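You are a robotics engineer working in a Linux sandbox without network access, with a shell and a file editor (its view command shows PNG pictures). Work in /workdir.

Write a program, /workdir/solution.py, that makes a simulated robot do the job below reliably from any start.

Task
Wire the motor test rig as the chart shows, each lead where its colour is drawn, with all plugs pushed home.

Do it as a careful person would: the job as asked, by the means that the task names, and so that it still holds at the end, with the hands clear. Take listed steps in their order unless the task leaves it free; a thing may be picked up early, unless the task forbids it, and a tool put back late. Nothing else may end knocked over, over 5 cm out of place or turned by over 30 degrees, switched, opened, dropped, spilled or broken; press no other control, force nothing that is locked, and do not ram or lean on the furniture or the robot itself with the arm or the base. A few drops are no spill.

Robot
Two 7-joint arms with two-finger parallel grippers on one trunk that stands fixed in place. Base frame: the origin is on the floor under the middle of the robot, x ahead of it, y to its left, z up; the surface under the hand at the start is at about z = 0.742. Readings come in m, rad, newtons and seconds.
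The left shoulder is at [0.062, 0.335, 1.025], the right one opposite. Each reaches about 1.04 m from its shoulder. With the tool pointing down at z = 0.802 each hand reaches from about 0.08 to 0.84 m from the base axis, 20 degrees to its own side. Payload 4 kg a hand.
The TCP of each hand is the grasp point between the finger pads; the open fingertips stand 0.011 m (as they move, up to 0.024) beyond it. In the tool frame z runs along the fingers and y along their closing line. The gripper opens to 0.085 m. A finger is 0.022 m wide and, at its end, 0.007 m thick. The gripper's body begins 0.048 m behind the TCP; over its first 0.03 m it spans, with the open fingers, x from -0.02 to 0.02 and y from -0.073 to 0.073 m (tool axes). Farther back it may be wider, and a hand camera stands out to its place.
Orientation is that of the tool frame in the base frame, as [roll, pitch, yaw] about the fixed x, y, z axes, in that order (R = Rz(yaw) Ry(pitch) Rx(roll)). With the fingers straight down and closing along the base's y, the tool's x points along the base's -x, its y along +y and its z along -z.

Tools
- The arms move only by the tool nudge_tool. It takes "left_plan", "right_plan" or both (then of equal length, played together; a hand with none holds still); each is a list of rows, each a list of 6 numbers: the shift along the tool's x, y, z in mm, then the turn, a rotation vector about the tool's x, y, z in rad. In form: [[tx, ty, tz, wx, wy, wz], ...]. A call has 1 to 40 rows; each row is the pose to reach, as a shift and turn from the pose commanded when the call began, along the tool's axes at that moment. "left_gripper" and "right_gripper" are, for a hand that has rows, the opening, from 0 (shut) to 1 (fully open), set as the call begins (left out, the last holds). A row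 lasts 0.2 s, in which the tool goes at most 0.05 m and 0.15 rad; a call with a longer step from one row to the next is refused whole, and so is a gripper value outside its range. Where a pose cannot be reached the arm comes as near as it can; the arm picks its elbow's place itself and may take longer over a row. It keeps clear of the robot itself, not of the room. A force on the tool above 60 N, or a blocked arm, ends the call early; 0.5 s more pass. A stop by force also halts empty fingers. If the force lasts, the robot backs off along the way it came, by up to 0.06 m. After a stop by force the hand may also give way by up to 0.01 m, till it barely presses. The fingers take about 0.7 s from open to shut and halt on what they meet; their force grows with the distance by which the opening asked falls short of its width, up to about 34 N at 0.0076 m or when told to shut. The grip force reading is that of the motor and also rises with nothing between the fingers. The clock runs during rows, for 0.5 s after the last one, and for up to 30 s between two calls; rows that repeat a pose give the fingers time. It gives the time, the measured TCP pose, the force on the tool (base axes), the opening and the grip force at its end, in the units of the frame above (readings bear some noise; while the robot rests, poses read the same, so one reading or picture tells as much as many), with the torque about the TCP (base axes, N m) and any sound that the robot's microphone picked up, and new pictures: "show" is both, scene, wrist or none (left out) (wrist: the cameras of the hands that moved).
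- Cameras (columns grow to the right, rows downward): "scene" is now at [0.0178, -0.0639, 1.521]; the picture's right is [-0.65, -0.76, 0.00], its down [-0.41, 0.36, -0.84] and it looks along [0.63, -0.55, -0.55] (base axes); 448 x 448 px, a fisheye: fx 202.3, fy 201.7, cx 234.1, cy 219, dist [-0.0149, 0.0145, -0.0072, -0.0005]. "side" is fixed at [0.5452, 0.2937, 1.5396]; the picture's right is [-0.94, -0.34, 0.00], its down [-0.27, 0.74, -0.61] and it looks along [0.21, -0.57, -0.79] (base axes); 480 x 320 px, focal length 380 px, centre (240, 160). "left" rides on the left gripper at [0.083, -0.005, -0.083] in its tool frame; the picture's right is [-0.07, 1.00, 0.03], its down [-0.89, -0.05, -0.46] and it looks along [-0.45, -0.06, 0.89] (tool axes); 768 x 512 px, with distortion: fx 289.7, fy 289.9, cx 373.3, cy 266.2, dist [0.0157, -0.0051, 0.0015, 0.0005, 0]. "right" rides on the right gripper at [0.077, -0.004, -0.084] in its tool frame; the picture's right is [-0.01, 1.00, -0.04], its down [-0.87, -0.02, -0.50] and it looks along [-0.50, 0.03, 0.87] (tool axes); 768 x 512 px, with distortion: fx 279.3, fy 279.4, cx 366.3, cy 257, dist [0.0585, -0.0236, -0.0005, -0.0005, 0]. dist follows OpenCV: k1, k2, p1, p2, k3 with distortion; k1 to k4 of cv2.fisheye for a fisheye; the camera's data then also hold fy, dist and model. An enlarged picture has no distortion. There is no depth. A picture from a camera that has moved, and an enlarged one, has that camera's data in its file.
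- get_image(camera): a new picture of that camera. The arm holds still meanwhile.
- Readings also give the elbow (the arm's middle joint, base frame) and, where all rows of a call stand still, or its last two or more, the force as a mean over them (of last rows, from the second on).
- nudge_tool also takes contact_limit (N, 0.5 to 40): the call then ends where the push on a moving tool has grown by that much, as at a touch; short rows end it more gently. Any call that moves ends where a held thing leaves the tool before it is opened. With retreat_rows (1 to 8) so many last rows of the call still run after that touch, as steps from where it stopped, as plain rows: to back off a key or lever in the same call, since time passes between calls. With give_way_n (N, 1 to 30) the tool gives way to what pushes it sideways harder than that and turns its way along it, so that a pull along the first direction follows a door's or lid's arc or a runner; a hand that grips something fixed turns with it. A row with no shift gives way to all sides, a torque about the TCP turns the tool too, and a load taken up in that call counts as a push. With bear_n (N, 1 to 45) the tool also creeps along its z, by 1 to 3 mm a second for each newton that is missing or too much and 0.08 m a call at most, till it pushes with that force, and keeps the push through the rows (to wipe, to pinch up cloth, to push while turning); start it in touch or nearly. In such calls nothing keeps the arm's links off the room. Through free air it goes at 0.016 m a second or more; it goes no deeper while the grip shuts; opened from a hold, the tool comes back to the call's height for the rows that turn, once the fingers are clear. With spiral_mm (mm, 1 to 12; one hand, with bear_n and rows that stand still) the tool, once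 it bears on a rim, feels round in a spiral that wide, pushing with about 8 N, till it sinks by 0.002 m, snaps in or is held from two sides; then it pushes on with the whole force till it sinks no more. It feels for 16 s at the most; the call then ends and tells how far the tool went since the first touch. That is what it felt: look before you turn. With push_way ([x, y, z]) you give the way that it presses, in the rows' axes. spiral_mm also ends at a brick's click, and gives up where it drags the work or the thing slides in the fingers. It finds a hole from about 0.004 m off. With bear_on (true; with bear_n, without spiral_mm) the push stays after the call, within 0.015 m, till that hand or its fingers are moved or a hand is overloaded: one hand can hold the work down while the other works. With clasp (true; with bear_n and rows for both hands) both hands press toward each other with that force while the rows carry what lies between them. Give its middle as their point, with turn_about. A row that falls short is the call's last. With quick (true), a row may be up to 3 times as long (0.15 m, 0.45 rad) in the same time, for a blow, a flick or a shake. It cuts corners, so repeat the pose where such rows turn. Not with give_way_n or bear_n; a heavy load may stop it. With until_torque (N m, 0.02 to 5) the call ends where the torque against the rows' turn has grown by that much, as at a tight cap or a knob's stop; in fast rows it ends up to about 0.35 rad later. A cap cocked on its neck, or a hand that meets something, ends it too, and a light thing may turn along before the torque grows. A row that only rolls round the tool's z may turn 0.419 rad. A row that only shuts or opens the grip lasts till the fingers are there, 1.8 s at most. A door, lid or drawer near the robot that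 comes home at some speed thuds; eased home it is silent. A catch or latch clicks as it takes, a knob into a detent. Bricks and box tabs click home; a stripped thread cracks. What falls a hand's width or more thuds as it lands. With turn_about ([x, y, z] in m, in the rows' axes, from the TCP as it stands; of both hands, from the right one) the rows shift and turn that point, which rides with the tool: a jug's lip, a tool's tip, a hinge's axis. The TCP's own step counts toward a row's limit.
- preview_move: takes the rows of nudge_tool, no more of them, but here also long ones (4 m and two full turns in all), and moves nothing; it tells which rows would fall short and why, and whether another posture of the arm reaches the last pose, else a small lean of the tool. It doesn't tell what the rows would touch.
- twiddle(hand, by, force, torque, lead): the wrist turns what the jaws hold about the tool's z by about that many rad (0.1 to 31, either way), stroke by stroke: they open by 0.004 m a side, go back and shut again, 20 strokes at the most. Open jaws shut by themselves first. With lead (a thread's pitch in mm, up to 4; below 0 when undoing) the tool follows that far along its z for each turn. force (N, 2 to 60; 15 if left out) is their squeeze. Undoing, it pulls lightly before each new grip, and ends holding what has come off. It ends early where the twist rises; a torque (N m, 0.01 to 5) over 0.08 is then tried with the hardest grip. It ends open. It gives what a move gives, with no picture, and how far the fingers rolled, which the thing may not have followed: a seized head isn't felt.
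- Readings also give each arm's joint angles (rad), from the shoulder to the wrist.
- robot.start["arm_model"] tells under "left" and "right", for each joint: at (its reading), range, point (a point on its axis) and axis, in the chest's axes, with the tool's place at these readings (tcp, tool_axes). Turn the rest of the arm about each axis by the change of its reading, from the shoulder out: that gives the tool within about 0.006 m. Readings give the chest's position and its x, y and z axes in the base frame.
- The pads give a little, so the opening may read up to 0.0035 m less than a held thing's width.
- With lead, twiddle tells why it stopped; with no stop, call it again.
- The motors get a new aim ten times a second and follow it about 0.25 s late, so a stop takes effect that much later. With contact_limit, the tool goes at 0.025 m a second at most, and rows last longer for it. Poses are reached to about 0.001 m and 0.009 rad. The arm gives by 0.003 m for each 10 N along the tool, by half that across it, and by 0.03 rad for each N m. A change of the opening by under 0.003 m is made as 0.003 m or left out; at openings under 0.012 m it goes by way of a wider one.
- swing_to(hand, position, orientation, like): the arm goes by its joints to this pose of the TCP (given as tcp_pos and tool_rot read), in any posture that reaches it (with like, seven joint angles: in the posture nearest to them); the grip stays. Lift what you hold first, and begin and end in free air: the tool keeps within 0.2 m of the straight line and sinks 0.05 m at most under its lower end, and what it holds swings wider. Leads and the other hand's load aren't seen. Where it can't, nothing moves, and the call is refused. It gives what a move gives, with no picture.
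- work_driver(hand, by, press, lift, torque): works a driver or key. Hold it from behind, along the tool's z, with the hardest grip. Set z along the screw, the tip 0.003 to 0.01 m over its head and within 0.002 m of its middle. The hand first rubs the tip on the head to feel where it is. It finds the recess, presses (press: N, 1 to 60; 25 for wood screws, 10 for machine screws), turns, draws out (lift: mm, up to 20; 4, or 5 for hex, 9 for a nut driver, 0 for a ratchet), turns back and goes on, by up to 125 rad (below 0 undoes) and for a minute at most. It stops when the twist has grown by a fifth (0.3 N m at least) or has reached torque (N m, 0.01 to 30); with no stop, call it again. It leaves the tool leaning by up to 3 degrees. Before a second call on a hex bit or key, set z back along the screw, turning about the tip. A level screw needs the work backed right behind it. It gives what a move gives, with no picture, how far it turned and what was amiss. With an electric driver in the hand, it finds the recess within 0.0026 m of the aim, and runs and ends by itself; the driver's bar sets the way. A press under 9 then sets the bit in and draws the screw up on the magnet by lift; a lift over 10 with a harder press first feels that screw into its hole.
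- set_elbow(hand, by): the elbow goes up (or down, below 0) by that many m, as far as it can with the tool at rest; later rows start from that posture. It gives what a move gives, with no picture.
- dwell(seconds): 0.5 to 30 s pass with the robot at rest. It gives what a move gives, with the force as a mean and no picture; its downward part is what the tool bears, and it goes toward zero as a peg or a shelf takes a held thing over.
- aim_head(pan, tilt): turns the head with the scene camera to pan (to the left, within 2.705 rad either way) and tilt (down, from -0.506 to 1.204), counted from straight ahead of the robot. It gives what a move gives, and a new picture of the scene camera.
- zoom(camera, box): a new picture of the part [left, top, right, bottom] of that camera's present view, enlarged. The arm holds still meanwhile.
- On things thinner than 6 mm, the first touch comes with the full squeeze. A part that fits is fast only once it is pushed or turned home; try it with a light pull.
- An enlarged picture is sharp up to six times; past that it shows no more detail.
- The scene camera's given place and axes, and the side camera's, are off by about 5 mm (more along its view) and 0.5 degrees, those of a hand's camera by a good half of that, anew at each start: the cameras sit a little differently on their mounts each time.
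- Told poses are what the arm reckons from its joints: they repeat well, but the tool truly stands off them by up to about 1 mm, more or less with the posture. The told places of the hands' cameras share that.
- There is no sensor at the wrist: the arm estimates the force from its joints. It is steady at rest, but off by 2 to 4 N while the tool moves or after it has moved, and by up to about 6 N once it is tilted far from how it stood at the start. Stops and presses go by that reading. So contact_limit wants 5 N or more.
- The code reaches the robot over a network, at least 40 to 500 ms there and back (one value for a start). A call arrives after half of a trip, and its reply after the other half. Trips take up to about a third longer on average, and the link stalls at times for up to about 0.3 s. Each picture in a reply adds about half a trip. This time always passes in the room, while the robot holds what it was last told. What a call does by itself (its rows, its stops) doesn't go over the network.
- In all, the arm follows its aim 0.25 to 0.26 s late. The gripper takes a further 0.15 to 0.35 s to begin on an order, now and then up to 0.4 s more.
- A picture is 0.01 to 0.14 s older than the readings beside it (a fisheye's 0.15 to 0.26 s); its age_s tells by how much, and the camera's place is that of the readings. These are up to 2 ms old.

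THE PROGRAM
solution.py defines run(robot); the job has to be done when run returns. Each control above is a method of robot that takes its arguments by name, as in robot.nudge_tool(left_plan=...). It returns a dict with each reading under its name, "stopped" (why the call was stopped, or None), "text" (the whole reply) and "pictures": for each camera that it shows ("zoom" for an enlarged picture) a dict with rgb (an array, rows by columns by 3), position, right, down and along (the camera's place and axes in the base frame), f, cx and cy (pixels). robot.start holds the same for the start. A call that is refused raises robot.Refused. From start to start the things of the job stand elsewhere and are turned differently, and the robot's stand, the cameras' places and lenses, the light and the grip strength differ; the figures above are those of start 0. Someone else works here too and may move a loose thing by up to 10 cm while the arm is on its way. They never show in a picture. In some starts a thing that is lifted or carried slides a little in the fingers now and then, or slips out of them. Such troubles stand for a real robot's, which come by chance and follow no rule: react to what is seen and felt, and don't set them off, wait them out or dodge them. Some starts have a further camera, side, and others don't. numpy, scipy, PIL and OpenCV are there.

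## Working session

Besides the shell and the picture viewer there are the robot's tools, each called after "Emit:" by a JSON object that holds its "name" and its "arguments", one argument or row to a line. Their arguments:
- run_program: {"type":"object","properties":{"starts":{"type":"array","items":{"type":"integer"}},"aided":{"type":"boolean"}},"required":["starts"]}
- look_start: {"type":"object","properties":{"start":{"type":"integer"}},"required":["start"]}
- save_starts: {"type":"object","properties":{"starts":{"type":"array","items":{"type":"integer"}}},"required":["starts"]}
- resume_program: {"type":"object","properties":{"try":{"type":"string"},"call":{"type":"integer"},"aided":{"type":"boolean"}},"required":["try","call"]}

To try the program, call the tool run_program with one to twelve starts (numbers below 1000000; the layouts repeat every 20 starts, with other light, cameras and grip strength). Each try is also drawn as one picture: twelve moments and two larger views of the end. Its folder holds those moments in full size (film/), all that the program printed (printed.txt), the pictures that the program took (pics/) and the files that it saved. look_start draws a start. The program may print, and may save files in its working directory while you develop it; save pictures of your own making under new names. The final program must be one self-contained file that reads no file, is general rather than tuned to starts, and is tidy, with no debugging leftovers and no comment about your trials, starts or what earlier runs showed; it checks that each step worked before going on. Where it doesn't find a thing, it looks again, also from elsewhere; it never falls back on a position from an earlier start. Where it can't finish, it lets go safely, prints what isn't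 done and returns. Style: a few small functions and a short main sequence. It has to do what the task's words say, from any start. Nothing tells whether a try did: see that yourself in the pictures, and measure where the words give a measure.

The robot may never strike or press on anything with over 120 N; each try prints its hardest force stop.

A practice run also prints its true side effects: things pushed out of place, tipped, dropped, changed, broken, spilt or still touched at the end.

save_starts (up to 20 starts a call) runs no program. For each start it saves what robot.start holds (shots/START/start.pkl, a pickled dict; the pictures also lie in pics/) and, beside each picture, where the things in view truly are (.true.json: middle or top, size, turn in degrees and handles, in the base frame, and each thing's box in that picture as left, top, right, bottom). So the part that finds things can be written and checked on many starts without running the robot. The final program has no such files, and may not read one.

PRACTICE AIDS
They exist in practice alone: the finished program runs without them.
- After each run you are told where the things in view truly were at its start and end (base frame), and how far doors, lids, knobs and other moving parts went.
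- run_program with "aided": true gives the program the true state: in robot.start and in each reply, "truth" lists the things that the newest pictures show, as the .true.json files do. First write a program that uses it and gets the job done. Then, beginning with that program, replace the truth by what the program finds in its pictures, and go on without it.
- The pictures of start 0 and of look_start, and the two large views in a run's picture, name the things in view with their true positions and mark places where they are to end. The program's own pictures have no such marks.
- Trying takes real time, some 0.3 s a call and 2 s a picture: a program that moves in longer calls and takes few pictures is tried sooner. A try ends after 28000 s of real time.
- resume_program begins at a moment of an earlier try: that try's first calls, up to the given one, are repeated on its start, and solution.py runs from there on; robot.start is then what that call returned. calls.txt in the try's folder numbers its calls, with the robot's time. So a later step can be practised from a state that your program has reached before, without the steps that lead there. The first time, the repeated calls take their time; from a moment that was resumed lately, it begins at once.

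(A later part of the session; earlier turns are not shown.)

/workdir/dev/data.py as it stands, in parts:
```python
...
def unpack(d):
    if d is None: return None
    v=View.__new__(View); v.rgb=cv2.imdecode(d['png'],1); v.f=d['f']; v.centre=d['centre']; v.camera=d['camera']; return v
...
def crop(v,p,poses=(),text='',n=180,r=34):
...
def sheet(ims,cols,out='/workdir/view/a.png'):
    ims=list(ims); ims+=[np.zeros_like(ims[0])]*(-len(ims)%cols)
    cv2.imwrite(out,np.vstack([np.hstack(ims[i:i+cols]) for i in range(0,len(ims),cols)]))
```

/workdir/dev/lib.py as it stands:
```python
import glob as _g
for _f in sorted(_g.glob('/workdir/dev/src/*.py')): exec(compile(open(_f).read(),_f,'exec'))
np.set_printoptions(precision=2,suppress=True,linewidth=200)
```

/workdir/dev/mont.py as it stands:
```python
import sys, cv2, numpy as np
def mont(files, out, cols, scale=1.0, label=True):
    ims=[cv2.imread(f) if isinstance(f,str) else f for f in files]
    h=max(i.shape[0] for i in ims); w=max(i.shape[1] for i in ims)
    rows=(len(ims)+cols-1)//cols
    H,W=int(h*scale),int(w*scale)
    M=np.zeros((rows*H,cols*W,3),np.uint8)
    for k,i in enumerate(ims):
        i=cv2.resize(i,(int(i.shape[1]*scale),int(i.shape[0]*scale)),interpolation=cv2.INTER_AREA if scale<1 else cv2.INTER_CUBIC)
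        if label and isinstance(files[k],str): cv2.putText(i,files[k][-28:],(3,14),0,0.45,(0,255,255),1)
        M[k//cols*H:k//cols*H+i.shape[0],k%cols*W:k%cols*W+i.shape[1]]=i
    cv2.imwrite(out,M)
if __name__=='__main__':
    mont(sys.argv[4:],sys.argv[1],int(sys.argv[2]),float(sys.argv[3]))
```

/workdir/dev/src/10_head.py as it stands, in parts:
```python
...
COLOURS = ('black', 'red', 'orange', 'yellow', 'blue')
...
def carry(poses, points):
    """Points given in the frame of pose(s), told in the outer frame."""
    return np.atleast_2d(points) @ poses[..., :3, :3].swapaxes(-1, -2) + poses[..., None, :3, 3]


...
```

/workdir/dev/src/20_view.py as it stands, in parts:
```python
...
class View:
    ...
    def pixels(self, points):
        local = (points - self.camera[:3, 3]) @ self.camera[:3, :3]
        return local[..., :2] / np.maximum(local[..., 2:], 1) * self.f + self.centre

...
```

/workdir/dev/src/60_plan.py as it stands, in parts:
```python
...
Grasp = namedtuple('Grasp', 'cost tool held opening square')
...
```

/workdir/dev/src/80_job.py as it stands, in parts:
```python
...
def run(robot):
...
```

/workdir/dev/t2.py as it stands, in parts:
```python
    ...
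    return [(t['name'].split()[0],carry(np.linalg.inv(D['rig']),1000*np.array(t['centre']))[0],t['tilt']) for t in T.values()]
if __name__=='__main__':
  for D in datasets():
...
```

```bash
cd /workdir; tail -6 /tmp/ps.txt; cat > dev/lg.sh <<'E'
sed -e 's/stopped in row/row/; s/ ([a-z]* hand): the force on the tool changed by as much as was asked; the commanded.* at \[/ TOUCH at [/; s/[{}'"'"']//g; s/contact_limit: /cl/; s/  */ /g; s/\[ /[/g; s/ \]/]/g' /workdir/runs/$1/log.txt
E
sh dev/lg.sh 012_start15 | head -90 | cut -c1-230
```

```text
03:35:02
  RSS %CPU CMD
16664  0.4 /process_api --firecracker-init --addr 0.0.0.0:2024 --max-ws-buffer-size 32768 --block-local-connections --lo
[3 8s] swing
[13 28s] chart [0 1 1 2 0 2 3 4 3 4]
[24 54s] swing
[25 54s] SETBACK a place cannot be looked at < run loose_plugs use calibrate look
[33 73s] swing
[35 78s] swing
[37 82s] calibrated right [541. -343.3 735.3] [135. 131. 101.]
[49 103s] SURVEY yellow 0.87 [280 96 7] | yellow 0.85 [51 85 7] | blue 0.83 [-87 77 7] | red 0.81 [18 100 7] | blue 0.69 [220 79 7] | orange 0.91 [49 214 7] | red 0.89 [-36 212 7] | orange 0.84 [256 173 7] | black 0.38 [-141 77 7]
[55 113s] INSPECT right yellow 1.08 at [279.9 97. 6.9] pin [1. 0.1 0.] sl [-0.1 1. 0.1] moved 1
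[55 113s] plan 3.9 grasp 0.9 o20 sq1 slant -91.7 z [0. 0.1 -1.] socket 8 [0.7 0.7]
[62 131s] picked w 12.1 miss [-0.8 0. -0.7] F [1.1 -0.1 -1.]
[64 134s] in hand 0.63 d [-0.1 0.2 0.3] tip(plug axes) [0.2 -2. 0.] slant -91.7 -88.8 w 12.1
[66 141s] swing
[68 145s] in hand 0.70 d [0.7 -0.5 -0.8] tip(plug axes) [-0.5 -1. -0.7] slant -88.8 -85.8 w 12.1
[70 165s] play bear_n: 30, spiral_mm: 4 row 3 (right hand): it sank and bears again, or is held from two sides; the commanded pose is now t at [194.9 -17.2 69.8] d [0.8 -3.6 -19.4] F [-2.8 0.9 1.8] w 12.1
[76 174s] swing
[79 181s] play cl8 row 7 TOUCH at [179.6 0.5 98.] d [-0.4 0.5 12.2] F [-0.3 2.6 1.3] w 0.0
[80 183s] heard: snap
[80 183s] play bear_n: 45 at [179.3 1.4 93.8] d [-0.3 0.9 -4.2] F [-2.4 -6.5 42.9] w 0.0
[81 184s] PRESS 8 -0.1
[83 189s] swing
[88 195s] INSPECT right yellow 1.04 at [50.5 86.3 8.3] pin [0.9 0.3 -0.] sl [-0.3 0.9 -0.1] moved 2
[88 195s] plan 6.4 grasp 3.4 o42 sq0 slant -87.9 z [-0.1 0.1 -1.] socket None None
[97 216s] picked w 2.8 miss [0.7 0. 0.4] F [19.2 1.2 -33.4]
[98 217s] play cl14 row 1 (right hand): the held thing left the tool; the commanded pose is now the measured one at [70.5 100.6 72.5] d [1.4 0.3 -52.5] F [-0.6 0.9 -0.5] w 0.0
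[98 217s] SETBACK the hand was held back as it rose < _run_code <module> run run wire handle rise
[109 235s] INSPECT right blue 0.95 at [-87.4 76.9 9.3] pin [1. -0.2 0.1] sl [0.2 1. -0.1] moved 2
[109 235s] plan 5.4 grasp 2.4 o39 sq0 slant 126.7 z [0. -0. -1.] socket None None
[115 249s] swing
[120 259s] picked w 6.8 miss [1. 0. -0.5] F [-0.5 0.8 -1.2]
[121 262s] play cl14 row 3 (right hand): the held thing left the tool; the commanded pose is now the measured one at [-84.9 93.4 125.3] d [0.5 0.8 0.3] F [-0.1 0.4 -1.3] w 0.0
[121 262s] SETBACK the hand was held back as it rose < _run_code <module> run run wire handle rise
[131 279s] INSPECT right red 0.87 at [18.1 100.3 8.9] pin [-0.8 -0.6 -0.] sl [0.6 -0.8 0.1] moved 2
[131 279s] plan 6.6 grasp 3.6 o34 sq0 slant -89.6 z [0. 0. -1.] socket None None
[137 292s] play cl8 row 8 TOUCH at [15.5 96.7 38.5] d [-0.3 0.5 5.6] F [1. 1.7 1.9] w 34.1
[137 292s] SETBACK something is in the way of the fingers < <module> run run wire handle pick
[146 307s] INSPECT right blue 0.98 at [207.9 92. 7.4] pin [-0.8 0.6 -0.1] sl [-0.6 -0.8 0.1] moved 18
[146 307s] plan 5.7 grasp 2.7 o41 sq0 slant -50.8 z [-0.1 -0.1 -1.] socket None None
[154 325s] picked w 31.9 miss [1.1 0. 0.1] F [1.2 -0.5 -1.7]
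[160 342s] laid [176.1 221.3 10.4] pin [0.1 1. -0.1]
[167 352s] INSPECT right blue 0.95 at [177.1 222.7 7.9] pin [0.1 1. -0.] sl [-0.9 0.1 0.3] moved 3
[167 352s] plan 2.7 grasp 1.5 o20 sq1 slant 31.9 z [0. 0.8 -0.6] socket 7 [0. 1.]
[173 367s] picked w 13.6 miss [0.5 0. 0.9] F [1.9 -0.4 -0.9]
[175 371s] in hand 0.70 d [-0.3 -0.7 2.] tip(plug axes) [0.7 -1.8 1.6] slant 31.9 31.0 w 13.3
[178 382s] in hand 0.46 d [1.3 0.4 -0.4] tip(plug axes) [-0.4 2.9 0.3] slant 31.0 33.6 w 13.3
[180 402s] play bear_n: 30, spiral_mm: 4 at [137.7 -1.8 87.2] d [4.2 -1.6 -11.4] F [1.7 3.5 11.8] w 12.1
[182 404s] in hand 0.45 d [-1.8 -0.1 -0.9] tip(plug axes) [0.1 -3.7 -1.8] slant 33.6 28.9 w 12.1
[184 415s] play bear_n: 30, spiral_mm: 4 row 3 (right hand): it sank and bears again, or is held from two sides; the commanded pose is now t at [135.3 -1.8 81.5] d [6.5 -1.4 -17.1] F [-1.8 0.8 1.9] w 12.1
[192 429s] play cl8 row 7 TOUCH at [112.6 1.2 99.4] d [-0.4 1.2 13.6] F [-0.1 1. 0.7] w 0.0
[193 431s] play bear_n: 45 at [112. 2.7 98.5] d [-0.6 1.5 -0.9] F [-1.2 -8.4 44.4] w 0.0
[194 432s] PRESS 7 4.7
[196 436s] swing
[201 442s] INSPECT right orange 1.07 at [49.6 214.8 6.] pin [-1. 0.2 0.] sl [-0.2 -1. -0.] moved 1
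[201 442s] plan 2.3 grasp 0.9 o20 sq1 slant 40.2 z [-0.8 0.2 -0.6] socket 3 [0. 1.]
[205 452s] swing
[209 460s] picked w 12.1 miss [0.5 0. -0.1] F [2.2 2.2 -0.3]
[211 464s] in hand 0.85 d [-0.3 -0.8 1.5] tip(plug axes) [0.8 1.1 0.8] slant 40.2 44.3 w 12.1
[215 477s] in hand 0.80 d [-0.4 0.1 2.6] tip(plug axes) [-0.1 -2.4 1.6] slant 44.3 43.8 w 12.1
[217 489s] play bear_n: 30, spiral_mm: 4 row 3 (right hand): it sank and bears again, or is held from two sides; the commanded pose is now t at [-49.9 -0.6 84.8] d [1.4 0. -10.9] F [-2.6 1.5 1.1] w 12.1
[219 490s] in hand 0.85 d [-0.6 0.6 1.] tip(plug axes) [-0.6 -1.9 0.3] slant 43.8 42.4 w 12.1
[221 499s] play bear_n: 30, spiral_mm: 4 row 3 (right hand): it sank and bears again, or is held from two sides; the commanded pose is now t at [-50.5 -0.8 84.3] d [4.2 -0.7 -12.3] F [-3. 3.2 2.1] w 12.1
[229 513s] play cl8 row 7 TOUCH at [-75.1 1.3 99.6] d [-0.1 1.3 13.8] F [0.2 1.8 0.4] w 0.0
[230 516s] heard: snap
[230 516s] play bear_n: 45 at [-75.5 1.8 93.9] d [-0.4 0.5 -5.7] F [3.9 -8.9 43.] w 0.0
[231 517s] PRESS 3 0.1
[233 520s] swing
[238 526s] INSPECT right red 1.05 at [-35.8 212.7 6.3] pin [-1. 0. -0.] sl [-0. -1. -0.] moved 1
[238 526s] plan 3.6 grasp 2.2 o20 sq1 slant 28.4 z [-0.9 0. -0.5] socket 2 [0. 1.]
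[242 537s] swing
[246 544s] picked w 12.1 miss [0.2 0. -0.1] F [1.8 2.3 0.]
[248 548s] in hand 0.71 d [0.6 -0.5 1.5] tip(plug axes) [0.5 -0.4 1.5] slant 28.4 28.0 w 12.1
[252 561s] in hand 0.71 d [-1.2 0.6 0.4] tip(plug axes) [-0.6 1.6 -0.3] slant 28.0 33.0 w 12.1
[254 568s] play bear_n: 30, spiral_mm: 4 row 3 (right hand): it sank and bears again, or is held from two sides; the commanded pose is now t at [-92.6 0.2 84.7] d [1.3 0.1 -12.7] F [-3.1 1.7 0.3] w 12.1
[262 582s] play cl8 row 7 TOUCH at [-115.5 1.5 99.4] d [-0.5 1.5 13.6] F [0.5 -0.5 0.5] w 0.0
[263 584s] heard: snap
[263 584s] play bear_n: 45 at [-115.8 1.9 93.8] d [-0.3 0.4 -5.6] F [5.2 -10.1 44.3] w 0.0
[264 586s] PRESS 2 -0.0
[266 592s] swing
[271 599s] INSPECT right orange -0.37 at [258.3 170.7 -6.1] pin [0. -0.2 -1.] sl [-0. 1. -0.2] moved 14
[271 599s] SETBACK no loose plug is there < <module> run run wire handle plan
[280 616s] INSPECT right black 0.48 at [-142.3 76.3 7.7] pin [0.9 0.5 0.] sl [-0.5 0.9 -0.1] moved 1
[280 616s] plan 4.7 grasp 1.7 o43 sq0 slant -88.3 z [-0. 0.1 -1.] socket None None
[290 639s] picked w 32.5 miss [2.3 0. 1.] F [0.7 0.5 0.]
[296 657s] laid [-94.5 211. 11.3] pin [0.9 0.5 0.]
[304 672s] INSPECT right black 0.37 at [-95.2 197.5 6.1] pin [0.8 0.6 -0.] sl [-0.6 0.8 0.] moved 14
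[304 672s] plan 4.3 grasp 3.1 o20 sq1 slant 29.0 z [0.7 0.5 -0.5] socket 0 [0. 1.]
[308 684s] swing
[312 692s] picked w 12.4 miss [-1. 0. 2.5] F [-0.6 -0.5 -0.1]
[314 696s] in hand 0.60 d [0.4 -0.4 2.4] tip(plug axes) [0.4 -2. 2.3] slant 29.0 26.8 w 12.1
[317 707s] in hand 0.88 d [3.1 0.3 -4.] tip(plug axes) [-0.3 2.5 -2.2] slant 26.8 23.2 w 12.1
```

```bash
cd /workdir/dev; cat > ev.py <<'E'
from data import *
import sys,re
def events(run):
    f=open(f'/workdir/runs/{run}/ev.pkl','rb')
    while True:
        try: yield pickle.load(f)
        except EOFError: return
def lines(run): return [(int(m[1]),m[2]) for l in open(f'/workdir/runs/{run}/log.txt') if (m:=re.match(r'\[(\d+) \d+s\] *(.*)',l))]
def outcome(L,n):
    o=[]
    for k,l in L:
        if k<=n: continue
        if l.startswith(('INSPECT','SURVEY')): break
        if l.startswith('picked'): o.append('w'+l.split()[2])
        if 'left the tool' in l: o.append('LOST')
        if l.startswith('SETBACK'): o.append('!'+'.'.join(l.split('<')[0].split()[-2:]))
        if l.startswith('laid'): o.append('laid')
        if l.startswith('PRESS'): o.append('P'+':'.join(l.split()[1:]))
    return ' '.join(o)
def grasp_tile(e,g,text,n=200,r=45,vi=0):
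    v=unpack(e['views'][vi]); P=e['plug'][0]; im=crop(v,P[:3,3],[P],f"{e['n']} {COLOURS[e['plug'][1]][:3]} f{e['plug'][2]:.2f}"+(f" c{g.cost:.1f} o{g.opening:.0f}" if g else ''),n,r)
    c=v.pixels(P[:3,3]); k=n/2/(v.f*r/np.linalg.norm(v.camera[:3,3]-P[:3,3]))
    if g:
        for s in (-1,1):
            q=carry(g.tool,[[x,s*(g.opening/2+y),23] for x,y in ((-11,0),(11,0),(11,6.5),(-11,6.5))])
            cv2.polylines(im,[np.int32((v.pixels(q)-c)*k+n/2)],True,(255,0,255),1,cv2.LINE_AA)
    cv2.rectangle(im,(0,n-15),(n,n),(0,0,0),-1); cv2.putText(im,text,(2,n-4),0,0.4,(255,255,255),1)
    return im
def tiles(run,keep=lambda t,g:True,**k):
    L=lines(run)
    for e in events(run):
        if e['kind']=='inspect': last=e
        if e['kind']=='plan':
            t=outcome(L,e['n']); g=Grasp(*e['grasp'])
            if keep(t,g): yield grasp_tile(last,g,run.split('start')[1]+(' D ' if e['socket'] is not None else ' R ')+t,**k)
def runs(n): return sorted((p.split('/')[-1] for p in glob.glob(f'/workdir/runs/{int(n):03d}_*')),key=lambda r:int(r.split('start')[1]))
if __name__=='__main__':
    keep=eval('lambda t,g:'+(sys.argv[2] if len(sys.argv)>2 else 'True'))
    T=[t for r in (runs(sys.argv[1]) if '_' not in sys.argv[1] else [sys.argv[1]]) for t in tiles(r,keep)]; print(len(T)); sheet(T[:81],9)
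E
python3 ev.py 12; ls ../runs/012_start0/film
```

```text
107
00_0s.png
01_45s.png
02_126s.png
03_221s.png
04_351s.png
05_548s.png
06_857s.png
07_1058s.png
08_1311s.png
09_1617s.png
10_2220s.png
11_2595s.png
```

View /workdir/view/a.png

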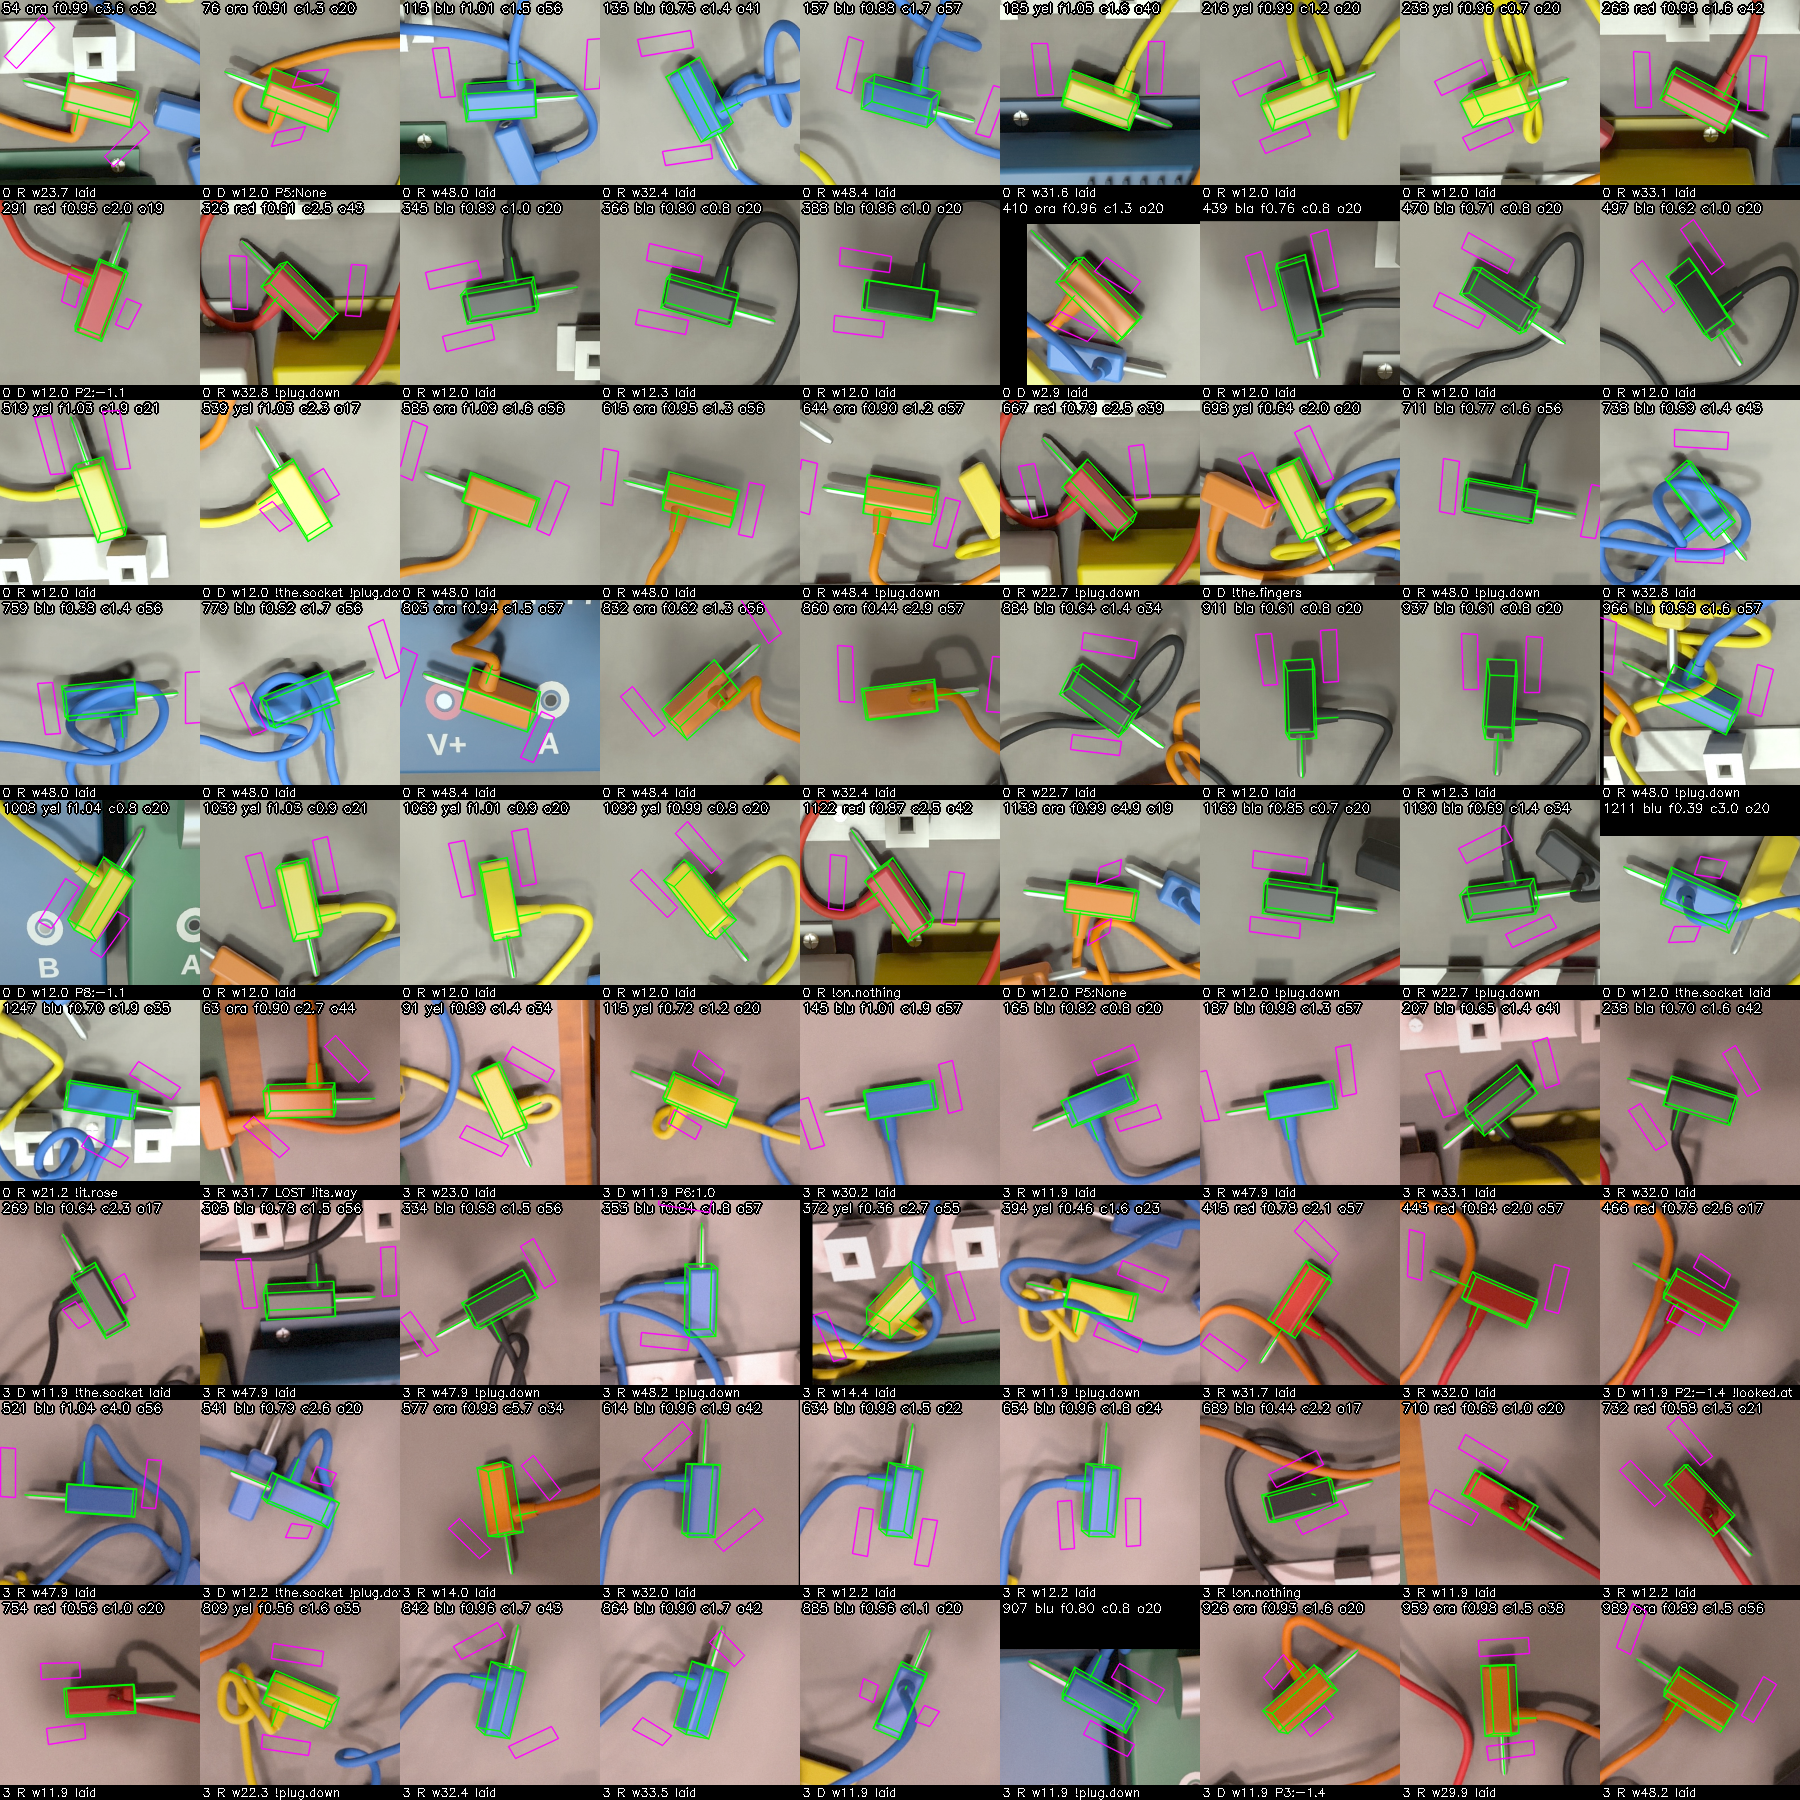

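```bash
cd /workdir; ls; ls dev dev/src; wc -l dev/src/*.py dev/dbg.py; cat dev/src/10_head.py dev/src/20_view.py dev/src/25_terrain.py
```

```text
dev
ev.pkl
log.txt
pics
runs
shots
solution.py
start0
view
dev:
base0.py
build.sh
data.py
dbg.py
ev.py
exp1.py
exp2.py
exp3.py
exp4.py
exp5.py
exp6.py
g2.py
geo.py
gt.pkl
gt2.pkl
lg.sh
lib.py
mont.py
src
t1.py
t10.py
t11.py
t12.py
t2.py
t3.py
t4.py
t5.py
t6.py
t7.py
t8.py
t9.py
v1.py
v2.py

dev/src:
10_head.py
20_view.py
25_terrain.py
30_arm.py
40_rig.py
50_plugs.py
55_looking.py
60_plan.py
70_hands.py
80_job.py
   89 dev/src/10_head.py
   52 dev/src/20_view.py
   64 dev/src/25_terrain.py
  180 dev/src/30_arm.py
  116 dev/src/40_rig.py
  176 dev/src/50_plugs.py
   50 dev/src/55_looking.py
   89 dev/src/60_plan.py
   90 dev/src/70_hands.py
  129 dev/src/80_job.py
   54 dev/dbg.py
 1089 total
"""Wires the motor test rig as its chart shows.

Lengths are in mm. Places are told in the rig's frame: the origin is on the table under the middle of the row of
sockets, x runs along the row from the supply to the motor, y to the back of the rig, z up. A pose is a 4 x 4 matrix.
A plug's frame sits in the middle of its body, with z along the pin and x along the sleeve where the cord leaves.
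"""
from collections import namedtuple
from contextlib import suppress
from itertools import product

import cv2
import numpy as np
from scipy.ndimage import median_filter
from scipy.optimize import least_squares
from scipy.spatial.transform import Rotation

X, Y, Z = np.eye(3)
RANDOM = np.random.default_rng(0)

# The make of the rig.
TOP = 40
SOCKETS = np.array([[x, 0., TOP] for x in (-220, -180, -115, -75, -13, 27, 73, 113, 180, 220)])
POSTS = np.array([[x, 121.6, 22] for x in range(-225, 226, 50)])
MODULES = [(-250, -150, (225, 225, 220)), (-140, -50, (220, 180, 40)), (-40, 140, (50, 100, 160)),
           (150, 250, (60, 130, 90))]
FRONT, BACK = -34, 65
# What a hand keeps off, as left, right, front, back and top.
OBSTACLES = [(-250, 250, FRONT, BACK, TOP), (-243, 243, -47, 78, 3.5),                    # modules and their flanges
             (-105, -85, 36, 56, 54), (8, 92, 38, 58, 54), (172, 236, 37, 59, 66),        # fuse cap, heat sink, motor
             (-240, 240, 112, 132, 3), *[(x - 8, x + 8, 114, 129, z) for x, _, z in POSTS],    # rack and its posts
             (-260, 260, 300, 999, 290),                                                  # the chart's ground
             (-999, -372, -100, 240, 145), (-999, -372, 240, 999, 290)]                   # the neighbour's bench

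# The make of a plug: where sleeve and pin tip lie along it. Its body is 12 x 12 x 30.
SLEEVE, TIP = 7, 33
COLOURS = ('black', 'red', 'orange', 'yellow', 'blue')
HUES = dict(red=(-35, -20, 9, 16), orange=(9, 16, 35, 44), yellow=(35, 44, 70, 85), blue=(190, 210, 235, 255))
INKS = ((1, 1, 1), (0.1, 1, 1), (0, 0.45, 1), (0, 0.1, 1), (1, 0.55, 0.1))

# The make of the robot.
ROUGH_TABLE_HEIGHT = 742
UPPER_ARM, FOREARM, HAND = 420.8, 314.4, 309.5
FINGERTIP, FULL_OPENING = 24, 85


class Setback(Exception):
    """A step did not work; the job goes on with a fresh look."""


# ---------------------------------------------------------------- geometry

def unit(v):
    return np.asarray(v, float) / np.linalg.norm(v, axis=-1, keepdims=True)


def pose(place=(0, 0, 0), turn=(0, 0, 0)):
    """Pose(s) from a place and a rotation vector in degrees."""
    place, turn = np.broadcast_arrays(np.asarray(place, float), np.asarray(turn, float))
    result = np.tile(np.eye(4), place.shape[:-1] + (1, 1))
    result[..., :3, :3] = Rotation.from_rotvec(np.radians(turn).reshape(-1, 3)).as_matrix().reshape(turn.shape + (3,))
    result[..., :3, 3] = place
    return result


def facing(place, z, x):
    """The pose with that z axis whose x axis lies nearest to x."""
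    y = unit(np.cross(z, x))
    result = pose(place)
    result[:3, :3] = np.column_stack([np.cross(y, unit(z)), y, unit(z)])
    return result


def carry(poses, points):
    """Points given in the frame of pose(s), told in the outer frame."""
    return np.atleast_2d(points) @ poses[..., :3, :3].swapaxes(-1, -2) + poses[..., None, :3, 3]


def difference(a, b):
    """Shift (mm) and turn (rad) from pose a to pose b, in a's axes."""
    step = np.linalg.inv(a) @ b
    return step[:3, 3], Rotation.from_matrix(step[:3, :3]).as_rotvec()


def apart(a, b):
    """Distance (mm) and angle (degrees) between two poses."""
    shift, turn = difference(a, b)
    return np.linalg.norm(shift), np.degrees(np.linalg.norm(turn))


# ---------------------------------------------------------------- pictures

def logs(rgb):
    """Log colours, in which light and shade only add."""
    return np.log(np.asarray(rgb, np.float32) + 8)


def ramp(values, zero, one):
    return np.clip((values - zero) / (one - zero), 0, 1)


def grid(left, right, front, back, z, step):
    x, y = np.meshgrid(np.arange(left, right, step), np.arange(front, back, step))
    return np.stack([x, y, np.full(x.shape, float(z))], -1)


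class View:
    """A picture without distortion, and the pose of its camera."""

    def __init__(self, picture):
        self.rgb, self.f = picture['rgb'], picture['f']
        self.centre = np.array([picture['cx'], picture['cy']]) - 0.5
        self.camera = facing(1000 * picture['position'], picture['along'], picture['right'])

    def pixels(self, points):
        local = (points - self.camera[:3, 3]) @ self.camera[:3, :3]
        return local[..., :2] / np.maximum(local[..., 2:], 1) * self.f + self.centre

    def colours(self, points):
        """The colours seen at a 2-d array of points."""
        return cv2.remap(self.rgb, self.pixels(points).astype(np.float32), None, cv2.INTER_LINEAR,
                         borderMode=cv2.BORDER_REPLICATE)

    def shows(self, points, margin=0):
        at = self.pixels(points)
        return ((at >= margin) & (at < np.array(self.rgb.shape[1::-1]) - margin)).all(-1)


def zoom(robot, camera, middle, half_width):
    size = np.array(robot.start['pictures'][camera]['rgb'].shape[1::-1])
    half = size * min(half_width / size[0], 0.5)
    middle = np.clip(middle, half, size - half)
    box = np.r_[middle - half, middle + half].round().astype(int).tolist()
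    return View(robot.zoom(camera=camera, box=box)['pictures']['zoom'])


def head_view(robot, pan, tilt, half_angle):
    lens = robot.aim_head(pan=float(pan), tilt=float(tilt))['pictures']['scene']
    robot.dwell(seconds=0.5)
    return zoom(robot, 'scene', [lens['cx'], lens['cy']], lens['f'] * half_angle)


# ---------------------------------------------------------------- room for the hand

def box_points(low, high, step):
    """Points on the faces of a box."""
    points = np.array(list(product(*[np.linspace(a, b, int(np.ceil((b - a) / step)) + 1) for a, b in zip(low, high)])))
    return points[((points == low) | (points == high)).any(1)]


def fingertip(opening):
    """How far the fingertips stand beyond the tool's origin."""
    return np.sqrt(57 ** 2 - (opening / 2 - 5.4) ** 2) - 33


# One finger, told from the middle of its tip's inner edge: pad, rib and links.
FINGER_POINTS = np.concatenate([box_points(*box) for box in (
    ((-11, 0, 0), (11, 6.5, 0), 4.4), ((-11, 0, -36), (11, 6.5, -6), 11), ((-7, 13.3, -36), (7, 13.3, -7), 7.5),
    ((-14, 10, -46), (14, 32, -46), 10), ((-19, 0, -60), (19, 38, -60), 13))])
HAND_POINTS = np.concatenate([box_points(low, high, 22) for low, high in (
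    ((-20, -68, -85), (20, 68, -65)), ((-38, -42, -150), (38, 42, -85)),          # links, palm
    ((50, -17, -114), (95, 17, -82)), ((20, -45, -190), (80, 45, -133)),          # camera, its bracket
    ((-44, -44, -360), (44, 44, -150)))])                                         # wrist
PLUG_POINTS = np.r_[box_points((-6, -6, -15), (6, 6, 15), 3), box_points((-2, -2, 17), (2, 2, TIP), 4),
                    box_points((8, -3, SLEEVE - 3), (17, 3, SLEEVE + 3), 3)]


class Terrain:
    """Height maps of what stands on the bench, widened by several margins."""
    corner = np.array([-450, -130])

    def __init__(self):
        self.chart([])

    def chart(self, filled_sockets):
        boxes = OBSTACLES + [(x - 9, x + 9, -9, 18, TOP + 30) for x in SOCKETS[list(filled_sockets), 0]]
        heights = np.zeros((900, 500), np.float32)
        for *sides, top in sorted(boxes, key=lambda box: box[4]):
            left, right, front, back = np.int_(sides - self.corner.repeat(2)).clip(0)
            heights[left:right, front:back] = top
        self.maps = {margin: cv2.dilate(heights, cv2.getStructuringElement(cv2.MORPH_ELLIPSE, (2 * margin + 1,) * 2))
                     for margin in (1, 3, 5, 12)}

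    def gaps(self, tools, points, margin):
        """How high the lowest of the points, which ride on each pose, is over the terrain."""
        points = carry(tools, points)
        cells = np.int_(points[..., :2] - self.corner).clip(0, [899, 499])
        return (points[..., 2] - self.maps[margin][cells[..., 0], cells[..., 1]]).min(-1)

    def finger_gaps(self, tools, opening, margin):
        """The gap under the fingers at an opening."""
        tips = np.multiply.outer(opening / 2, Y) + np.multiply.outer(fingertip(opening - 6), Z)
        return np.minimum(*(self.gaps(tools @ pose(turn=turn * Z) @ pose(tips), FINGER_POINTS, margin) for turn in (0, 180)))

    def room(self, tools):
        """The gap under the hand's body."""
        return self.gaps(tools, HAND_POINTS, 12)

    def detour(self, tools):
        """A path bent up and toward the robot as far as the hand needs."""
        bulge = np.sin(np.linspace(0, np.pi, len(tools)))[:, None]
        needed = min(self.room(tools[[0, -1]]).min() - 3, 20)
        paths = [pose(bulge * [0, -ahead, up]) @ tools for ahead, up in ((0, 0), (20, 30), (50, 60), (100, 90))]
        return max(paths, key=lambda path: min(self.room(path[::25]).min(), needed))
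```

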